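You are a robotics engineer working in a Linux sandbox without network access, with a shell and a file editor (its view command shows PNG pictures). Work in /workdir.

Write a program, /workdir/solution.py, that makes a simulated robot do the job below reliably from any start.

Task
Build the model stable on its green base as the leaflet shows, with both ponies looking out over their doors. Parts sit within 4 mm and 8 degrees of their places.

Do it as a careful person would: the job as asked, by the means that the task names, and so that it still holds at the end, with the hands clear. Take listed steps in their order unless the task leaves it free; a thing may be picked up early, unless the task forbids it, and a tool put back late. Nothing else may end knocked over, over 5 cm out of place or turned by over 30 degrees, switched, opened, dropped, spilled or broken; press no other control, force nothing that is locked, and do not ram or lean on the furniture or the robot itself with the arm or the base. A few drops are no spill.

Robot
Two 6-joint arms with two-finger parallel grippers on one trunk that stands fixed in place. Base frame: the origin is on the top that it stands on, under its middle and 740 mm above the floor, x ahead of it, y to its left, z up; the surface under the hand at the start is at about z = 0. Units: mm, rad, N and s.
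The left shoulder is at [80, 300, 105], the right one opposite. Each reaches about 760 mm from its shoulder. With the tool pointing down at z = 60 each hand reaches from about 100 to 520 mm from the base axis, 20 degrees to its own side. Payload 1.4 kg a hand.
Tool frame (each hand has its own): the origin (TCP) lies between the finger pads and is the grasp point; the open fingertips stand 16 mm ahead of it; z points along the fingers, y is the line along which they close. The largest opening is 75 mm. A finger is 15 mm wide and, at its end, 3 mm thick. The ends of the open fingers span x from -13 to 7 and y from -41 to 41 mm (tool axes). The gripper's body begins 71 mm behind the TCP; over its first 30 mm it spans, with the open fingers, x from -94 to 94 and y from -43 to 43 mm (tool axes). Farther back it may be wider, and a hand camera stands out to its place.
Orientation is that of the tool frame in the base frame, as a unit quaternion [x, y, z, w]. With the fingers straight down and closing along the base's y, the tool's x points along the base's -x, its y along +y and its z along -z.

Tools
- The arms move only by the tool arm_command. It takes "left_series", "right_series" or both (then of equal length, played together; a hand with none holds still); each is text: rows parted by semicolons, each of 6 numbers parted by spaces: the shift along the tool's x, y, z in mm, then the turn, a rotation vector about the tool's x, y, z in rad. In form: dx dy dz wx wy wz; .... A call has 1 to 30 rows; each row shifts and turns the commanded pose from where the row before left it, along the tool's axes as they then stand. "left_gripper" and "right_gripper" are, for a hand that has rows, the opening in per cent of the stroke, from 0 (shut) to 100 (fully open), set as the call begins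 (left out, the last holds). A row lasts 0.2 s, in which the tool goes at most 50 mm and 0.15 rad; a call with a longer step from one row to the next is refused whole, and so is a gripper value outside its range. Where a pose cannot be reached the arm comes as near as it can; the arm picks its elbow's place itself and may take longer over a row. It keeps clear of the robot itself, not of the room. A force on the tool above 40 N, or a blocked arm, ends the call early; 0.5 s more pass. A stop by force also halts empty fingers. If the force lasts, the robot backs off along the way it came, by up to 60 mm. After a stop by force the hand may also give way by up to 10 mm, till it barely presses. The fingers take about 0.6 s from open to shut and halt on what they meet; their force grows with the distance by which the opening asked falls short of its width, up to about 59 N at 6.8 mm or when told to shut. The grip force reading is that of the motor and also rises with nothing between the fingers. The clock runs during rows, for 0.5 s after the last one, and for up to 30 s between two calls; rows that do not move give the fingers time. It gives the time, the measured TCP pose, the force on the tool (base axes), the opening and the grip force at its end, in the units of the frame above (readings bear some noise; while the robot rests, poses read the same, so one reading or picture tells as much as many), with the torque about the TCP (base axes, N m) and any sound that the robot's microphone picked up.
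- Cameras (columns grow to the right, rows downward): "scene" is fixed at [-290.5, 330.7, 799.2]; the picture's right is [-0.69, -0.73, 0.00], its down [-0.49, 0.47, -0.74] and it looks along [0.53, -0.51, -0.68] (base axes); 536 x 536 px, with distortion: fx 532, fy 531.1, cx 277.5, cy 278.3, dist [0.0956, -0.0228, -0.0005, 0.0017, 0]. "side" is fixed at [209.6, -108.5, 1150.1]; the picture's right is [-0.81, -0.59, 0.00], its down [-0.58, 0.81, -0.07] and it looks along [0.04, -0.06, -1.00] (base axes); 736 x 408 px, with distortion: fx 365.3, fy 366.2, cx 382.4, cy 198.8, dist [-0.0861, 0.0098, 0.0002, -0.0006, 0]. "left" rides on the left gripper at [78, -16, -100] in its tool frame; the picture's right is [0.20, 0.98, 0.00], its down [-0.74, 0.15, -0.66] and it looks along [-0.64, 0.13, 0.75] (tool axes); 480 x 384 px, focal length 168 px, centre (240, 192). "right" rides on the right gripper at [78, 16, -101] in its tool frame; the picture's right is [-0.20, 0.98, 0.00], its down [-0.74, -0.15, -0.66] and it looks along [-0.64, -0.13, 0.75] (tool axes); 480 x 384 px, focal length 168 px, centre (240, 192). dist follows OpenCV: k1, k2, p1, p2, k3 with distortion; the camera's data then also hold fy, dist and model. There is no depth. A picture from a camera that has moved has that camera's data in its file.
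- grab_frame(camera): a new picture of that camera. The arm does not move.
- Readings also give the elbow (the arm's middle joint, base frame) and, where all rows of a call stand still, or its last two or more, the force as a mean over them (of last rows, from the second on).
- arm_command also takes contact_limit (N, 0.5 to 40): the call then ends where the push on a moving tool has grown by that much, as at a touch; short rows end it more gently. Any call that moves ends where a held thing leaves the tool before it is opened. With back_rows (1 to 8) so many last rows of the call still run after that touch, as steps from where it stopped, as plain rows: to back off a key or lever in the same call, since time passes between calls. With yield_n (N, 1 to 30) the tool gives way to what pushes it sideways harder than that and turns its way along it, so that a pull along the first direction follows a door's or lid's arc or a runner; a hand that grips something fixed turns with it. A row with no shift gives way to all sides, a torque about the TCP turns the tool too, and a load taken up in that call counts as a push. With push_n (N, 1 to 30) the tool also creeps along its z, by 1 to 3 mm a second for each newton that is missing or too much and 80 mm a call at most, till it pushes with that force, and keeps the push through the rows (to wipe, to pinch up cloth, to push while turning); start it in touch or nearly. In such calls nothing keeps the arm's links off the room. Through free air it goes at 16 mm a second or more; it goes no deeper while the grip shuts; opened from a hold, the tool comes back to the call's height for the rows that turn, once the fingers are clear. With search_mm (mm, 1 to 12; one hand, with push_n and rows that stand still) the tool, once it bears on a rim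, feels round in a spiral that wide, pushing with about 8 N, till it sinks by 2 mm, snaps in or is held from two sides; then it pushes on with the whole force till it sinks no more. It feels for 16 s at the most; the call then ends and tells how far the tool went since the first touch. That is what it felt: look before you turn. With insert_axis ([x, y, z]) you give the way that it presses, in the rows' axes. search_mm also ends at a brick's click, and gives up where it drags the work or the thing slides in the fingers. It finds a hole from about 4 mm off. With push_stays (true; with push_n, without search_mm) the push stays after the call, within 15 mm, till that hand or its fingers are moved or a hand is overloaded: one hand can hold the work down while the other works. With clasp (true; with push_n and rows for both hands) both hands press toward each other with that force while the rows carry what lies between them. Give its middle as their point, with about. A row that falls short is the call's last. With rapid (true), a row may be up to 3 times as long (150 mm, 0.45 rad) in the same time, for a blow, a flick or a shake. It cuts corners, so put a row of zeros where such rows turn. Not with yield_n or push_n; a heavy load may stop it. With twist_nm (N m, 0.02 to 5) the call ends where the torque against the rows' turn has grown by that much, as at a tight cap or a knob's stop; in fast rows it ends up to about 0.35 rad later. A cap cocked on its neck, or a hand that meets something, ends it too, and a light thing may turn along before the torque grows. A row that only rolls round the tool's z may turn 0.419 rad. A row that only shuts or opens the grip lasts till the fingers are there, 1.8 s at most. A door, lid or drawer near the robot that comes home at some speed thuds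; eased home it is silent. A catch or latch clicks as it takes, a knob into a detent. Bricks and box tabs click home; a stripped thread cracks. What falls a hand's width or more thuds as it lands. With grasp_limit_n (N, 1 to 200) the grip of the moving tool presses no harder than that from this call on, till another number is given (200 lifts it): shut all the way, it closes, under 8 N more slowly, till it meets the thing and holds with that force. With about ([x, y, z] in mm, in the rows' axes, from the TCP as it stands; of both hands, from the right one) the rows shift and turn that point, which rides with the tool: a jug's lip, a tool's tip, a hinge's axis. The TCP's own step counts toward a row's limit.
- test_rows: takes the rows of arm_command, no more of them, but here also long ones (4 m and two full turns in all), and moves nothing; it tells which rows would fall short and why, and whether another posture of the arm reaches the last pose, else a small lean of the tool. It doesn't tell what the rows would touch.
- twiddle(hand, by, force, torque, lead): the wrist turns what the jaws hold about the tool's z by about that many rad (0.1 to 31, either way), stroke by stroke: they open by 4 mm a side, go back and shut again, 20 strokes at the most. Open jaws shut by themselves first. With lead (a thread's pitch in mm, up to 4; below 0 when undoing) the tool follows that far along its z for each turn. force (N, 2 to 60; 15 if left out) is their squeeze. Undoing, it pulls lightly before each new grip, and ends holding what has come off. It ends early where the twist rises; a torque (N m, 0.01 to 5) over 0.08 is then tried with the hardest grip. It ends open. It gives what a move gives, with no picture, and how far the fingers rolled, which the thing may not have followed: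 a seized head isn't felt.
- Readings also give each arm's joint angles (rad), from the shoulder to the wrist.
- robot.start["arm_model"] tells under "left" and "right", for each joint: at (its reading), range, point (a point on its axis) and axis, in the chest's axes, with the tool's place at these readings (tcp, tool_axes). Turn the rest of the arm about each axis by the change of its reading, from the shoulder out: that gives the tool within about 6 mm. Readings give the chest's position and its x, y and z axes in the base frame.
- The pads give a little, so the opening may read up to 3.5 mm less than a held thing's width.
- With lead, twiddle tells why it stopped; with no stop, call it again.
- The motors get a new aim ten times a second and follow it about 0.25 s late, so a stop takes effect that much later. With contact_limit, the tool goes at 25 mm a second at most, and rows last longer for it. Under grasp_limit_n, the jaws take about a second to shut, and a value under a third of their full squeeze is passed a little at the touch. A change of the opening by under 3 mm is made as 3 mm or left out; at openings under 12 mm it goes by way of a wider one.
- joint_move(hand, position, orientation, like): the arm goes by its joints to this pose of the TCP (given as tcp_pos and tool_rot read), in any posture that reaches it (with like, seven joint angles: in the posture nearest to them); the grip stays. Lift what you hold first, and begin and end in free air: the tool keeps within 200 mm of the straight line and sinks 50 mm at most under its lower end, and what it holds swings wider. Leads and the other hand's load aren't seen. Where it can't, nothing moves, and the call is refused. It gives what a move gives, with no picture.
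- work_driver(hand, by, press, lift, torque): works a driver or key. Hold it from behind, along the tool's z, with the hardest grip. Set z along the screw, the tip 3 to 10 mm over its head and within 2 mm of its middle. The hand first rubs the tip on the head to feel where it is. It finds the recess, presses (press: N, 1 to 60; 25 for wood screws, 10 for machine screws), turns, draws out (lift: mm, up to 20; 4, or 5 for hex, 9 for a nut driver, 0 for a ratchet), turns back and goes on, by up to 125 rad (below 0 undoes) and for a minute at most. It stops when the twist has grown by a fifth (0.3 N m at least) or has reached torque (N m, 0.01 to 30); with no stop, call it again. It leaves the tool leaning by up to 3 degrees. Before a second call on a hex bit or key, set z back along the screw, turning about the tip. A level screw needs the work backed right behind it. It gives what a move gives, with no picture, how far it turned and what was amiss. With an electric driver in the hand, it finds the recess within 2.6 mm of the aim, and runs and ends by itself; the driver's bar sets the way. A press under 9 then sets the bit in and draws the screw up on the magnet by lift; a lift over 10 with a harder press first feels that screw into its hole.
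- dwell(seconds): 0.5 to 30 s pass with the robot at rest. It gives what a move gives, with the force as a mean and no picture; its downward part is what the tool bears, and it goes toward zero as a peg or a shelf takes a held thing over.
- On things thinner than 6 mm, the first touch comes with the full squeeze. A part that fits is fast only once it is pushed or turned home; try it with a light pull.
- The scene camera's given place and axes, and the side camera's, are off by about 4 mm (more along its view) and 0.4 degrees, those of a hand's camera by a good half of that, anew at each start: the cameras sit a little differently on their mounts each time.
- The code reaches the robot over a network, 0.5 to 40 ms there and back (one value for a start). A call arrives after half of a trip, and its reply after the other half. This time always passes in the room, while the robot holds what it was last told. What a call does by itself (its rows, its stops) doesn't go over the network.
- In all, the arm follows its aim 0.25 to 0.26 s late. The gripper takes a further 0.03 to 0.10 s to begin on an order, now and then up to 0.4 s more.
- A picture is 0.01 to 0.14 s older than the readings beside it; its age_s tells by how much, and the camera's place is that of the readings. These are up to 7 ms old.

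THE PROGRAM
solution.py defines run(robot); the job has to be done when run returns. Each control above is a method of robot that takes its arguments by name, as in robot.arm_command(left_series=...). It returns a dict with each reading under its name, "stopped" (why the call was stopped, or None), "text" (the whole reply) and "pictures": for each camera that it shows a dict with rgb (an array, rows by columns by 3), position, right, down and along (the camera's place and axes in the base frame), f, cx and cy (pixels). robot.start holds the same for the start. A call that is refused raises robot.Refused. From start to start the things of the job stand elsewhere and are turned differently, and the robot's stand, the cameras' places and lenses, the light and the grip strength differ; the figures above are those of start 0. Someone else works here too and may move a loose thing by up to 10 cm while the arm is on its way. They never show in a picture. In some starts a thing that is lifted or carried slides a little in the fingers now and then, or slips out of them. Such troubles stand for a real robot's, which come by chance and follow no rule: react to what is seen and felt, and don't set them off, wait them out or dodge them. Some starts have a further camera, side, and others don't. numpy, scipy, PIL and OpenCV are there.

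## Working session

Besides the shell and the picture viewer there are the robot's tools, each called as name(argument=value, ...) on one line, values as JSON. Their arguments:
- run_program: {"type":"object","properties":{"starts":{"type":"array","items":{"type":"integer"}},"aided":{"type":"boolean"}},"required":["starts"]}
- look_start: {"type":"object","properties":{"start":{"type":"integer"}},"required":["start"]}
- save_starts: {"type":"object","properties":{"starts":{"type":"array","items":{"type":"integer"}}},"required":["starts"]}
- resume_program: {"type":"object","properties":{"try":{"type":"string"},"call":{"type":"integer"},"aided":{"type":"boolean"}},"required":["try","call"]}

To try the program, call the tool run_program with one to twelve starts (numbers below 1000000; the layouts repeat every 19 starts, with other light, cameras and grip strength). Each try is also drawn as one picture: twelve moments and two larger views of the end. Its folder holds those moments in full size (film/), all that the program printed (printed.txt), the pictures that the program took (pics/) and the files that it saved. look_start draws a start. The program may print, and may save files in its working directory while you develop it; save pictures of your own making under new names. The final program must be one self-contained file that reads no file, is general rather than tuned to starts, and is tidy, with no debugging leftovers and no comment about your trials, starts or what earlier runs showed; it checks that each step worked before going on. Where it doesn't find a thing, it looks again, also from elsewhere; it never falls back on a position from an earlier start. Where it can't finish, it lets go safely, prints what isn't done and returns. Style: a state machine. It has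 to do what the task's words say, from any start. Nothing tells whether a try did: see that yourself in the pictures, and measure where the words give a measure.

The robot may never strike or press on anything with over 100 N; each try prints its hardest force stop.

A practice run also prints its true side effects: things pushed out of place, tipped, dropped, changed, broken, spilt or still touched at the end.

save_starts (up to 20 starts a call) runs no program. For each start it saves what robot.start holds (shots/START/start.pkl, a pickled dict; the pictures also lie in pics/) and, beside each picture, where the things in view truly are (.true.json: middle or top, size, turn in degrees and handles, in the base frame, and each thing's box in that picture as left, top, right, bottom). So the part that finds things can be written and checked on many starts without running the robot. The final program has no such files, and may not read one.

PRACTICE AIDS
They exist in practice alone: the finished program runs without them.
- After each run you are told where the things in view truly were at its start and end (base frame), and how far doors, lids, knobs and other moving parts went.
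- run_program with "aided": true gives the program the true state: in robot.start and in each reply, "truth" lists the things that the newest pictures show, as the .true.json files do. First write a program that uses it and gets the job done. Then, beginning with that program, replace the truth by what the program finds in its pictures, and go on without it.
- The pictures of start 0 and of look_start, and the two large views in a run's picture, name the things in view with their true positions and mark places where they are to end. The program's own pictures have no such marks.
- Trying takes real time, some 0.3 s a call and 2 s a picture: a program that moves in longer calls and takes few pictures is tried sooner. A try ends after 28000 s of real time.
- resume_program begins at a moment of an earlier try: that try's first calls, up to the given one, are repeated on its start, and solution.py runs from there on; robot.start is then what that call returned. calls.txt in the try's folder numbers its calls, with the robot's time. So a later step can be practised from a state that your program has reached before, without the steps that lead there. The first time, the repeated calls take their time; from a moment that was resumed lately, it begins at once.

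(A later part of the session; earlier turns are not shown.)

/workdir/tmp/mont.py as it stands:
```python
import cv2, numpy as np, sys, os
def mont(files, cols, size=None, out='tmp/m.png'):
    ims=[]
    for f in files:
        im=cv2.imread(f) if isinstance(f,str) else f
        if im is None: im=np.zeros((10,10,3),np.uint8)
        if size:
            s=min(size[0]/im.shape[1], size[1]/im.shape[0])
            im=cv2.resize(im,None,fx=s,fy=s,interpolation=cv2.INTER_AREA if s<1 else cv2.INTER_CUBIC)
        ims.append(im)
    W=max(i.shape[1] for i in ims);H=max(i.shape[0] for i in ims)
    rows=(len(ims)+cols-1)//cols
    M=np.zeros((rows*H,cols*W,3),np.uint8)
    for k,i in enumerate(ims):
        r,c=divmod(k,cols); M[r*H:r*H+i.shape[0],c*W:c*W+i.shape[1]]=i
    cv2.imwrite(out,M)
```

View /workdir/tmp/m.png

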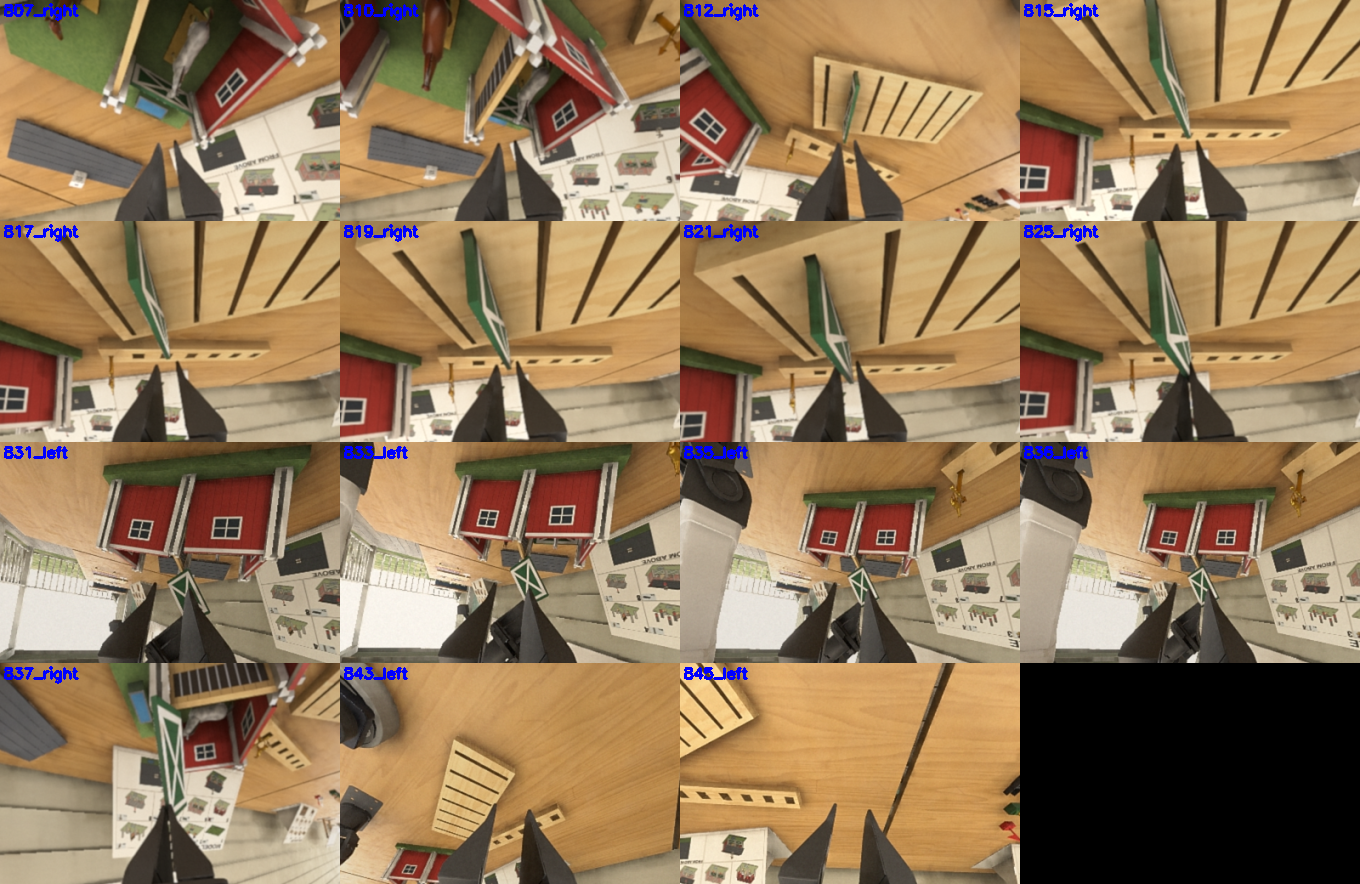

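```bash
cd /workdir && cat src/60_room.py; sed -n 1,198p src/50_arm.py
```

```text
# ---------------------------------------------------------------- the room

class Shot:
    """A picture with the readings of its moment, and the loose thing that it is about, if any."""

    def __init__(self, arm, view, reply, subject=None):
        self.arm, self.view, self.reply, self.subject = arm, view, reply, subject
        self.support, self.fitted = {}, False

    def outline(self, *things):
        """How many points of these things' outlines should show, and how many of them do."""
        return np.sum([(0, 0)] + [self.support.get(thing, (0, 0)) for thing in things], 0)

    def share(self, *things):
        expected, found = self.outline(*things)
        return self.fitted * found / (expected + 5)

    def belies(self, *things):
        """Whether it shows that these things are not where they are thought to be."""
        expected, found = self.outline(*things)
        return found < 0.35 * expected - 2

    def evidence(self):
        return colour_evidence(self.view)


class Room:
    """The robot, the kit and what is known of where they are."""
    ON_TABLE = np.array([1, 1, 0, 0, 0, 0.012])
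    SLIDE = np.array([3, 0, 3, 0, 0.05, 0])
    SIGHT = 650.0

    def __init__(self, robot):
        self.robot, self.reply, self.estimate = robot, robot.start, Estimate()
        self.arms = [Arm(self, side, robot.start) for side in SIDES]
        self.table = Frame("table", None, np.eye(4), Shape().box((-100, -1500, -20), (700, 1500, 0), "table").done())
        self.trunk = Frame("trunk", None, np.eye(4), trunk_shape())
        self.base, self.leaflet, self.roof, self.trough = map(Thing, (BASE, LEAFLET, ROOF, TROUGH))
        self.post_rack, self.panel_rack, *self.ponies = map(Thing, (POST_RACK, PANEL_RACK, *PONIES))
        depth = RACK_TOP - RACK_FLOOR
        self.rack_seats = [Seat(POST, self.post_rack, shift(x, 0, RACK_FLOOR), depth) for x in POST_HOLES]
        self.rack_seats += [Seat(VANE, self.post_rack, flat(VANE_HOLE, 0, 90 * DEG, RACK_TOP - VANE_DEPTH), VANE_DEPTH)]
        self.rack_seats += [Seat(kind, self.panel_rack, shift(0, y, RACK_FLOOR), depth)
                            for kind, y in zip([WALL] * 4 + [DIVIDER] + [DOOR] * 2, PANEL_SLOTS)]
        self.loose = [self.base, self.panel_rack, self.roof, self.post_rack, self.leaflet, self.trough, *self.ponies]
        self.things = self.loose + [Thing(seat.kind, seat) for seat in self.rack_seats]
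        self.vane = next(thing for thing in self.things if thing.kind is VANE)
        self.steps = stable_seats(self.base, self.roof)
        for thing in self.things:
            self.estimate.add(thing, np.zeros(6) if thing in self.loose else (0.4, 0.4, 0, 0.005, 0.001, 0.005))
        self.lost, self.unseen = set(self.loose), set(self.loose)

    def call(self, control, **arguments):
        try:
            reply = getattr(self.robot, control)(**arguments)
        except self.robot.Refused as refusal:
            raise Trouble(f"the robot refused a call ({refusal})") from None
        if control != "grab_frame":
            self.reply = reply
            self.read(reply)
        return reply

    def read(self, reply):
        for arm in self.arms:
            arm.read(reply)

    def known(self):
        return [thing for thing in self.things if self.lost.isdisjoint(thing.chain())]

    def family(self, thing):
        """A thing with all that stands on it."""
        return [other for other in self.things if thing in other.chain()]

    def stand(self, thing, world, doubt):
        """Takes a thing to stand on the table below this pose, give or take so many mm."""
        self.estimate.put(thing, None, flat(*place_of(world)), doubt * self.ON_TABLE)

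    def occupant(self, seat):
        return next((thing for thing in self.things if thing.seat is seat), None)

    def vacant(self, seats):
        return [seat for seat in seats if self.occupant(seat) is None]

    def in_place(self, thing):
        return any(thing.seat in step for step in self.steps)

    def lose(self, thing):
        """Takes a thing to be somewhere on the table."""
        self.stand(thing, thing.world, 0)
        self.lost.add(thing)
        self.unseen.add(thing)
        if thing not in self.loose:
            self.loose.append(thing)

    def sway(self):
        """The posts stand loosely in their sockets: at a touch they give way, and the panels with them."""
        for part in filter(self.in_place, self.things):
            if part.kind is POST:
                self.estimate.loosen(part, (0, 0, 0, 0.015, 0.015, 0))
            elif part.seat.between:
                self.estimate.loosen(part, (0.3, 0.15, 0, 0.01, 0, 0.005))

    def settle(self):
        """Left alone, the parts stand upright in their places."""
        for part in filter(self.in_place, self.things):
            if part is not self.roof:
                self.estimate.put(part, part.seat.parent, part.seat.local, (0.3, 0.3, 0.1, 0.004, 0.004, 0.01))

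    def use(self, arm):
        """Gets the other arm out of this one's way."""
        arm.other.park()
        return arm

    def nearest_arm(self, frame):
        return min(self.arms, key=lambda arm: norm(arm.tool.shoulder - frame.world[:3, 3]))

    def robot_parts(self, arm):
        """What of the robot may be in this arm's way or sight."""
        return [self.trunk] + arm.other.limbs + arm.other.fingers

    def space(self, arm, *without, alone=False, table=True):
        """What an arm has to keep clear of; if alone, with the other arm parked."""
        seen = [thing for thing in self.things if self.unseen.isdisjoint(thing.chain()) and thing not in without]
        solids = boxes([self.trunk] + seen)
        if arm:
            solids += boxes(arm.other.parked_limbs, 35) if alone else boxes(arm.other.limbs, 10)
        return Space(solids + [TABLE_SOLID] * table)

    def shoot(self, arm, subject=None, doubt=0.0):
        """Takes a picture; its subject may have been nudged by so many mm since the last one."""
        if subject:
            subject = subject.chain()[-1]
            self.estimate.loosen(subject, doubt * self.ON_TABLE)
        shot = Shot(arm, View(self.call("grab_frame", camera=arm.side)["pictures"][arm.side]), self.reply, subject)
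        if arm.held:
            self.track(shot, arm.held, adjoint(inverse(arm.held.local)) * self.SLIDE)
        return shot

    def track(self, shot, thing, root):
        """Follows a thing that may have slid or sunk far; root's columns are its likely twists in its own frame."""
        back, root = inverse(shot.arm.camera.world), root[:, root.any(0)]
        others = [(other.shape, back @ other.world) for other in self.known() + shot.arm.fingers + [self.table]
                  if other is not thing]
        change, gain = match_outline(shot.view, thing.shape, back @ thing.world, others, root, self.estimate.random)
        if gain > 0.07:
            self.note("TRACK", thing, gain, twist(change))
            thing.local = thing.local @ twist(change)
            self.estimate.widen(thing, 0.5 * adjoint(thing.local) @ root)

    def observe(self, shot):
        """Fits all that is known to a picture, leaving out what does not agree with it."""
        arm = shot.arm
        self.read(shot.reply)
        near = [thing for thing in self.known() if apart(thing.world, arm.camera.world)[0] < self.SIGHT]
        others, before = [self.table, arm.limbs[-1]] + self.robot_parts(arm), self.estimate.remember()
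        if shot.subject in (self.base, self.post_rack, self.panel_rack):
            others += [thing for thing in near if thing.chain()[-1] not in (shot.subject, arm.tool, arm.other.tool)]
            near = [thing for thing in near if thing not in others]
        shot.support = support = self.estimate.observe(shot.view, arm.camera, near + arm.fingers, others)
        expected, found = shot.outline(*near)
        misfits = [thing for thing in near if support[thing][1] < 0.45 * support[thing][0]]
        shot.fitted = found > 0.4 * expected + np.sqrt(2 * expected)
        if not shot.fitted:
            self.estimate.recall(before)
        elif shot.outline(*misfits)[1] > 5:
            self.estimate.recall(before)
            fitting = [thing for thing in near if thing not in misfits]
            self.estimate.observe(shot.view, arm.camera, fitting + arm.fingers, others + misfits)

    def refit(self, shot, thing, errors):
        """Fits a picture both as if a thing had stayed and as if it had these errors, and keeps what it bears out."""
        before, family = self.estimate.remember(), self.family(thing)
        self.observe(shot)
        stayed, after, result = shot.share(*family), self.estimate.remember(), (shot.support, shot.fitted)
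        self.estimate.recall(before)
        self.estimate.widen(thing, errors)
        self.observe(shot)
        self.note("refit", thing, stayed, shot.share(*family))
        if shot.share(*family) < stayed + 0.07 + 2 / (shot.outline(*family)[0] + 5):
            self.estimate.recall(after)
            shot.support, shot.fitted = result

    def searches(self, thing, shots):
        """A search for a lost thing, with all that stands on it, in each picture."""
        random, searches = self.estimate.random, {}
        looks = Looks([(member.shape, inverse(thing.world) @ member.world) for member in self.family(thing)],
                      shots[0].view, random)
        for shot in shots:
            self.read(shot.reply)
            arm, back = shot.arm, inverse(shot.arm.camera.world)
            known = self.known() + arm.fingers + [arm.limbs[-1]] + self.robot_parts(arm)
            unexplained = over_table(shot.view, arm.camera.world)
            unexplained &= ~covered(shot.view, [(frame.shape, back @ frame.world) for frame in known])
            searches[shot] = Search(shot.view, arm.camera.world, shot.evidence * unexplained, looks, random)
        return searches

    def try_place(self, thing, place, searches):
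        """Fits a thing to its best pictures from a first guess. Tells its merit, the place, and what is then known."""
        before, outline, colour = self.estimate.remember(), np.zeros(2), 0.0
        self.stand(thing, flat(*place), 10)
        scores = {shot: search.scores(place[None])[0] for shot, search in searches.items()}
        for shot in sorted(scores, key=scores.get, reverse=True)[:3]:
            if scores[shot] > 0.1 * max(scores.values()):
                self.observe(shot)
                outline += shot.outline(*self.family(thing))
        for shot, search in searches.items():
            self.read(shot.reply)
            colour += search.score(self.family(thing), shot.arm.camera.world)
        place, after = place_of(thing.world), self.estimate.remember()
        merit = np.clip(outline[1] / (outline[0] + 10) - 0.25, 0, 0.2 if thing in self.ponies else 1) * colour
        self.estimate.recall(before)
        return merit, place, after

    def find(self, thing, shots):
        """Seeks a lost thing in these pictures by its colours, and takes the place at which its outline fits best."""
        searches = self.searches(thing, shots)
        guesses = np.vstack([best_places([search], search.guesses(2000), 3) for search in searches.values()])[:, 1:]
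        turned_round = searches[shots[0]].looks.turned_round
        guesses = np.vstack([guesses, turned_round(guesses)])
        if thing is self.leaflet:
            guesses = guesses[np.cos(guesses[:, 2]) > 0.5]
        places = best_places(list(searches.values()), guesses, 6)
        places = list(places[places[:, 0] > 0.3 * places[:, 0].max(initial=0), 1:][:4])
        if thing not in self.unseen:
            places.append(place_of(thing.world))
        self.lost.remove(thing)
        trials = [self.try_place(thing, place, searches) for place in places]
        if trials:
            trials.append(self.try_place(thing, turned_round(max(trials, key=lambda trial: trial[0])[1]), searches))
        merit, _, memory = max(trials, key=lambda trial: trial[0], default=(0, None, None))
        if merit > 0:
            self.estimate.recall(memory)
            self.unseen.discard(thing)
        else:
            self.lost.add(thing)
        self.read(self.reply)
        return merit > 0

    def tell_head_from_tail(self, pony, shots):
        """Turns a pony round if these pictures show it that way."""
        place = place_of(pony.world)
        self.lost.add(pony)
        searches = self.searches(pony, shots)
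        self.lost.remove(pony)
        kept, turned = (self.try_place(pony, place + (0, 0, turn), searches) for turn in (0, np.pi))
        self.note("head", pony, float(kept[0]), float(turned[0]))
        if turned[0] > kept[0]:
            self.estimate.recall(turned[2])
        self.observe(shots[-1])
# ---------------------------------------------------------------- driving an arm

class Trouble(Exception):
    """A step did not work out."""


class NoWay(Trouble):
    """A hand cannot get somewhere, and has not moved."""


RELEASE = 4.0  # How far each finger opens to let go.
EMPTY = 1.2  # Shut fingers with a smaller opening hold nothing.


def read_pose(reply, side):
    return pose(Rotation.from_quat(reply[side + "_tool_rot"]).as_matrix(), reply[side + "_tcp_pos"])


def read_angles(reply, side):
    (yaw, upper, _, elbow, pitch, swing, roll), sign = reply[side + "_joint angles"], -SIDES[side]
    return np.array([sign * yaw, upper, elbow, pitch, sign * (swing - np.pi / 2), sign * roll])


class Arm:
    """One arm with its gripper and camera. Goals are true poses; it allows for reading errors and friction."""
    STICK = 0.002
    STIFFNESS = np.array([80, 80, 80, 10, 10, 10]) * 1e3

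    def __init__(self, room, side, reply):
        self.room, self.side, estimate = room, side, room.estimate
        self.tool = estimate.add(Tool(side), Tool.SPREAD)
        self.camera = estimate.add(Frame("camera", self.tool, camera_mount(side)), (2, 2, 3, 0.005, 0.005, 0.005))
        self.fingers = [estimate.add(Frame("finger", self.tool, np.eye(4), finger_shape(sign)), np.zeros(6))
                        for sign in (1, -1)]
        self.rest = self.station(200, 200, 15, 60)
        self.limbs = self.parked_limbs = self.limbs_at(solve(self.tool.shoulder, self.rest))
        self.friction, self.bias = np.array([5.0, 7.0, 6.0, 9.0, 9.0, 8.0]) * 1e-3, np.zeros(6)
        self.commanded, self.command = read_pose(reply, side), read_angles(reply, side)
        self.opening, self.shut, self.held, self.held_width = FULL_OPENING, False, None, 0.0
        self.read(reply)

    def read(self, reply):
        self.room.estimate.joints_read(self.tool, read_angles(reply, self.side))
        self.opening = reply[self.side + "_opening"]
        width = self.opening if self.held is None else max(self.opening, self.held_width)
        for finger, sign in zip(self.fingers, (1, -1)):
            finger.local = shift(y=sign * width / 2)
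        self.limbs = self.limbs_at(self.posture)

    def limbs_at(self, posture):
        frames = links(self.tool.shoulder, posture)
        return [Frame("limb", None, frames[k], shape) for k, shape in LIMBS.items()]

    @property
    def posture(self):
        return self.tool.true_angles(self.tool.angles)

    @property
    def other(self):
        return next(arm for arm in self.room.arms if arm is not self)

    def hold_errors(self, spread):
        """The errors of the held thing's pose that go with standard deviations at the pads, with z along its own."""
        axis = self.held.local[:3, 2]
        return adjoint(rot_y(np.arctan2(axis[0], axis[2]))) * spread * (1, 1, 1, 1, 1, self.held.kind.play)

    def balls(self, loaded=True):
        """The balls that ride with the tool."""
        balls = hand_balls(self.side, self.opening)
        if self.held is not None and loaded:
            balls = np.vstack([balls, moved_balls(self.held.local, outline_balls(self.held.shape))])
        return balls

    def send(self, commands, **options):
        """Commands these joint angles, one row each (more where a step is too long). Tells whether all rows ran."""
        poses = [forward(SHOULDERS[self.side], q) for q in commands]
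        poses = [T for A, B in zip([self.commanded] + poses, poses) for T in line(A, B, 48, 0.145)]
        for first in range(0, len(poses), 30):
            batch = poses[first:first + 30]
            rows = [untwist(inverse(A) @ B) for A, B in zip([self.commanded] + batch, batch)]
            series = ";".join(" ".join(f"{value:.6f}" for value in row) for row in rows)
            reply = self.room.call("arm_command", **{self.side + "_series": series}, **options)
            self.commanded, self.command = batch[-1], commands[-1]
            whole = not reply["stopped"] and "out of reach" not in reply["text"]
            if not whole:
                self.commanded, self.command = read_pose(reply, self.side), self.tool.angles
            if self.held and self.opening < EMPTY:
                raise Trouble(f"the {self.held.name} slipped out of the fingers")
            if not whole:
                return False
        return True

    def follow(self, postures, free=True):
        """Moves through these true postures, leading each joint by its friction. Free moves teach that friction."""
        reached, command = self.tool.angles.copy(), self.command.copy()
        direction, commands = np.zeros(6), []
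        for posture in postures:
            goal = self.tool.read_angles(posture)
            moves = abs(goal - reached) > self.STICK
            direction[moves], reached[moves] = np.sign(goal - reached)[moves], goal[moves]
            command = np.where(direction == 0, command, reached + self.bias + direction * self.friction)
            commands.append(np.clip(command, JOINT_LOW + 0.005, JOINT_HIGH - 0.005))
        whole = self.send(commands)
        if free and not whole and joint_distance(self.posture, postures[-1]) > 12:
            raise Trouble(f"the {self.side} hand was stopped on its way")
        if free and whole:
            short = np.clip(reached - self.tool.angles, -0.012, 0.012) * abs(direction)
            self.bias = np.clip(self.bias + 0.35 * short, -0.03, 0.03)
            self.friction = np.clip(self.friction + 0.12 * short * direction, 0.002, 0.025)

    def postures(self, poses):
        postures = [solve(self.tool.shoulder, T) for T in poses]
        if any(q is None for q in postures):
            raise NoWay(f"the {self.side} hand cannot reach that")
        return postures

    def slide(self, *goals, step=12.0, start=None, free=True):
        """Moves in straight lines through these poses, by this many mm a row; from start, to keep up a push."""
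        corners = [self.tool.world if start is None else start, *goals]
        poses = [T for A, B in itertools.pairwise(corners) for T in line(A, B, step, step / 200)]
        self.follow(self.postures(poses), free)

    def pressing(self, T, point, force):
        """The goal to give so that the hand, if it is stopped at a pose, presses with a force at a point."""
        q = self.postures([T])[0]
        torques = np.r_[force, np.cross(point, force)] @ joint_motions(self.tool.shoulder, q)
        return forward(self.tool.shoulder, np.clip(q + torques / self.STIFFNESS, JOINT_LOW + 0.01, JOINT_HIGH - 0.01))

    def release(self):
        """Takes the strain off whatever the fingers hold, and opens them a little."""
        width = self.held_width if self.held else self.opening + 1
        self.send([self.tool.angles + self.bias])
        self.held = None
        self.grip(min(width + 2 * RELEASE, FULL_OPENING))

    def withdraw(self):
        """Leaves a tight spot in a straight line."""
        space, hand = self.room.space(self, self.held), self.balls()
        ways = (way_out(self.tool, self.tool.world, hand, space, leeway) for leeway in (0, 1, 2.5, 4))
        there = next((way for way in ways if way is not None), self.tool.world)
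        if apart(there, self.tool.world)[0] > 1:
            self.slide(there, step=8)

    def travel(self, goal):
        """Moves to a pose by a way that keeps clear of everything."""
        self.withdraw()
        space, hand = self.room.space(self, self.held), self.balls()
        way = None
        for margin in (30.0, 20.0, 12.0):
            way = way or find_way(self.posture, self.postures([goal])[0],
                                  lambda q: space.arm_gap(self.tool, q, hand), self.room.estimate.random, margin)
        if way is None:
            raise NoWay(f"the {self.side} hand finds no way")
        lengths = np.r_[0, np.cumsum(joint_distance(np.array(way[1:]), np.array(way[:-1])) + 1e-6)]
        gone, postures = 0.0, []
        while gone < lengths[-1]:
            q = np.array([np.interp(gone, lengths, column) for column in np.transpose(way)])
            postures.append(q)
            gone += np.clip(min(0.7 * space.arm_gap(self.tool, q, hand), 10 + 0.6 * gone,
                                10 + 0.4 * (lengths[-1] - gone)), 8, 45)
        self.follow(postures[1:] + [way[-1]])

    def grip(self, width, **options):
        """Sets the fingers to this opening, or shuts them."""
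        self.shut = not width
        self.send([self.command] * 3, **{self.side + "_gripper": 100 * width / FULL_OPENING}, **options)

    def look(self, subject=None, doubt=0.0):
        """Takes a picture and fits what is known to it."""
        shot = self.room.shoot(self, subject, doubt)
        self.room.observe(shot)
        return shot

    def station(self, reach, height, tilt, bearing):
        """A pose of the hand at a bearing from its shoulder, in degrees outward."""
        return (shift(*SHOULDERS[self.side][:2]) @ rot_z(bearing * DEG * SIDES[self.side]) @ shift(reach, 0, height)
                @ rot_y(np.pi - tilt * DEG))

    def park(self):
        if apart(self.rest, self.tool.world)[0] > 30:
            self.travel(self.rest)

    def viewpoints(self, point, solids=()):
        """Poses well clear of the parts and of these boxes from which the camera has a good view of a point, the best
        first."""
        way, found, given = point - self.tool.shoulder, [], []
        space, hand = self.room.space(self, self.held).with_solids(list(solids)), self.balls()
        turns, backs = np.linspace(-1.5, 1.5, 7), (-30, 0, 30, 60, 100, 150, 185, 220, 280, 360)
        for turn, tilt, height, back in itertools.product(turns, range(0, 49, 12), (160, 190, 230, 280), backs):
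            T = flat(*point[:2], np.arctan2(way[1], way[0]) + turn, height) @ shift(-back) @ rot_y(np.pi - tilt * DEG)
            q, seen = solve(self.tool.shoulder, T, 0.08), apply(inverse(T @ self.camera.local), point)
            if q is not None and seen[2] > 50:
                found.append((norm(seen) / 100 + ((seen[1] / seen[2] + 0.35) / 0.4) ** 2 + abs(turn), T, q))
        for _, T, q in sorted(found, key=lambda entry: entry[0]):
            if (all(apart(T, other)[0] > 50 for other in given) and space.arm_gap(self.tool, q, hand) > 25
                    and own_gap(self.tool, q, hand) > 25):
                given.append(T)
                yield T
```

```bash
cd /workdir && ./r - <<'E'
import cv2,numpy as np
from mont import mont
d='/workdir/runs/039_start308/pics/'
def c(n,x,y,w,h,s):
    im=cv2.resize(cv2.imread(d+n+'.png')[y:y+h,x:x+w],None,fx=s,fy=s,interpolation=cv2.INTER_CUBIC);cv2.putText(im,n,(3,15),0,.5,(255,0,0),2);return im
mont([c('821_right',180,20,110,220,3),c('825_right',180,10,110,220,3),c('837_right',180,20,110,220,3),c('833_left',230,120,55,110,6)],4)
E
sed -n 769,792p runs/039_start308/calls.txt | tr '\n' ';'
```

```text
769 1257.6 s arm_command;770 1258.7 s arm_command;771 1260.2 s arm_command;772 1260.2 s grab_frame;773 1262.1 s arm_command;774 1268.9 s arm_command;775 1270.4 s arm_command;776 1277.0 s arm_command;777 1278.4 s arm_command;778 1278.4 s grab_frame;779 1280.6 s arm_command;780 1280.6 s grab_frame;781 1283.6 s arm_command;782 1283.6 s grab_frame;783 1284.2 s grab_frame;784 1285.2 s grab_frame;785 1287.6 s arm_command;786 1288.4 s arm_command;787 1289.7 s arm_command;788 1294.0 s arm_command;789 1297.1 s arm_command;790 1297.1 s grab_frame;791 1300.1 s arm_command;792 1300.1 s grab_frame;
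```

View /workdir/tmp/m.png

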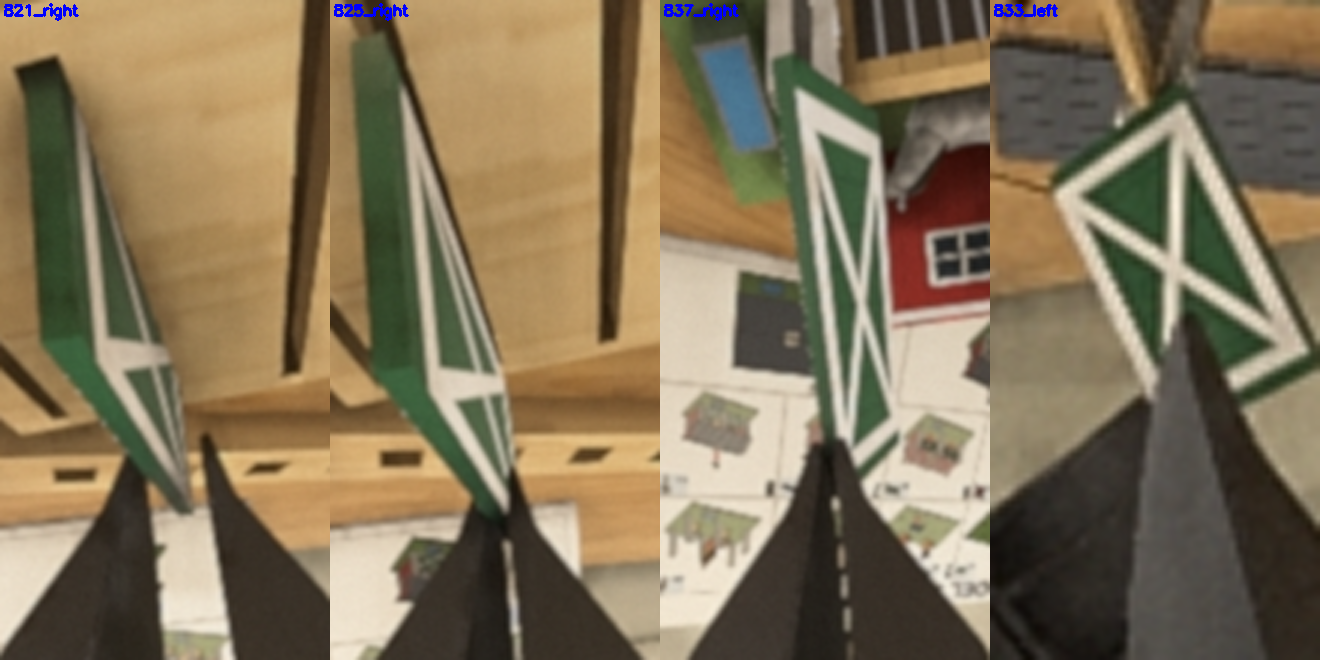

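```bash
cd /workdir && cp solution.py tmp/final_038.py && cat > solution.py <<'E'
def run(robot):
    s=robot.start
    print(s['text'][:900])
    for cam in ('scene','right','left','side'):
        try: r=robot.grab_frame(camera=cam)
        except Exception as e: print(e);continue
        t=r.get('truth');t=t['things'] if isinstance(t,dict) else t
        print(cam,[(x['name'],x['centre'],x['yaw'],x.get('tilt')) for x in t if 'door' in x['name']])
E
```

```text
(no output)
```

resume_program(try="039_start308", call=774, aided=true)

```text
start 308: the program ran to its end; ended at 1269 s after 4 calls; force stops 0; side effects: st door5 is still touched; picture: runs/040_start308/film.png
truly, at the start (base frame, mm): stable base middle [282.0, -316.0, 8.0], turned 13.0 degrees; grooved post middle [377.0, 129.0, 64.0], turned -91.0 degrees; grooved post middle [376.0, 81.0, 64.0], turned -91.0 degrees; grooved post middle [375.0, 33.0, 64.0], turned -91.0 degrees; grooved post middle [375.0, -15.0, 64.0], turned -91.0 degrees; grooved post middle [374.0, -63.0, 64.0], turned -91.0 degrees; grooved post middle [373.0, -111.0, 64.0], turned -91.0 degrees; red wall middle [176.0, 81.0, 55.0], turned 22.0 degrees; red wall middle [190.0, 45.0, 55.0], turned 22.0 degrees; red wall middle [205.0, 9.0, 55.0], turned 22.0 degrees; red wall middle [220.0, -27.0, 55.0], turned 22.0 degrees; stall divider middle [234.0, -63.0, 55.0], turned 22.0 degrees; green half door middle [249.0, -99.0, 33.0], turned 22.0 degrees; green half door middle [264.0, -135.0, 33.0], turned 22.0 degrees; brown pony middle [128.0, -533.0, 39.0], turned -57.0 degrees; grey pony middle [189.0, -669.0, 39.0], turned -105.0 degrees
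truly, at the end (base frame, mm): stable base middle [351.0, -358.0, 8.0], turned 41.0 degrees; grooved post middle [213.0, -373.0, 63.0], turned -139.0 degrees; grooved post middle [295.0, -301.0, 63.0], turned -139.0 degrees; grooved post middle [286.0, -455.0, 63.0], turned 131.0 degrees; grooved post middle [367.0, -384.0, 63.0], turned 131.0 degrees; grooved post middle [382.0, -225.0, 63.0], turned -139.0 degrees; grooved post middle [454.0, -308.0, 63.0], turned -139.0 degrees; red wall middle [254.0, -338.0, 70.0], turned 41.0 degrees; red wall middle [249.0, -415.0, 66.0], turned -48.0 degrees; red wall middle [341.0, -261.0, 67.0], turned 41.0 degrees; red wall middle [418.0, -266.0, 66.0], turned -49.0 degrees; stall divider middle [331.0, -343.0, 66.0], turned -50.0 degrees; green half door middle [375.0, -363.0, 163.0], turned 44.0 degrees; green half door middle [413.0, -344.0, 45.0], turned 41.0 degrees; brown pony middle [297.0, -380.0, 51.0], turned -49.0 degrees; grey pony middle [380.0, -307.0, 51.0], turned -49.0 degrees
time: 1268.9
left_tcp_pos: [153.4, 484.5, 201.9]
left_tool_rot: [-0.481, 0.863, 0.08, 0.134]
left_wrist_force: [0.3, 0.6, 0.6]
left_ft_torque: [0.02, -0.02, -0.01]
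left_opening: 30.1
left_gripper_force: 0.0
left_joint angles: [-1.096, -0.314, 0.0, 1.768, 1.375, 1.557, -0.077]
left_elbow: [32.0, 245.0, 356.0]
right_tcp_pos: [374.7, -365.2, 214.4]
right_tool_rot: [-0.345, 0.887, 0.093, 0.294]
right_wrist_force: [0.9, 3.8, 5.7]
right_ft_torque: [0.2, -0.01, -0.07]
right_opening: 3.8
right_gripper_force: 50.9
right_joint angles: [-0.368, -0.009, 0.0, 1.517, 1.286, 1.038, -1.014]
right_elbow: [76.9, -306.0, 368.9]
right joints allow a turn about the tool's z of: [3.316, -0.873]
chest position: [-0.0, 0.1, 105.0]
chest axes: [[1.0, 0.0, 0.0001], [0.0, 1.0, -0.0001], [-0.0001, 0.0001, 1.0]]
scene [('green half door', [375.0, -363.0, 163.0], 44.0, 47), ('green half door', [413.0, -344.0, 45.0], 41.0, 1)]
right [('green half door', [375.0, -363.0, 163.0], 44.0, 47), ('green half door', [413.0, -344.0, 45.0], 41.0, 1)]
left [('green half door', [375.0, -363.0, 163.0], 44.0, 47), ('green half door', [413.0, -344.0, 45.0], 41.0, 1)]
side [('green half door', [375.0, -363.0, 163.0], 44.0, 47), ('green half door', [413.0, -344.0, 45.0], 41.0, 1)]
```

```bash
cd /workdir; cp tmp/final_038.py solution.py; ls runs/040_start308/pics runs/040_start308/film; ./r - <<'E'
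import cv2,glob,numpy as np
from mont import mont
d='/workdir/runs/040_start308/pics/'
ims=[]
for p in sorted(glob.glob(d+'*.png'))[-4:]:
    im=cv2.imread(p)
    if 'scene' in p: im=cv2.resize(im[100:330,150:400],(600,552),interpolation=cv2.INTER_CUBIC)
    elif 'right' in p: im=cv2.resize(im[0:276,90:390],(600,552),interpolation=cv2.INTER_CUBIC)
    else: continue
    ims.append(im)
mont(ims,2)
E
```

```text
runs/040_start308/film:
00_0s.png
01_35s.png
02_126s.png
03_160s.png
04_231s.png
05_322s.png
06_452s.png
07_620s.png
08_858s.png
09_1007s.png
10_1177s.png
11_1269s.png

runs/040_start308/pics:
829_scene.json
829_scene.png
830_right.json
830_right.png
831_left.json
831_left.png
832_side.json
832_side.png
```

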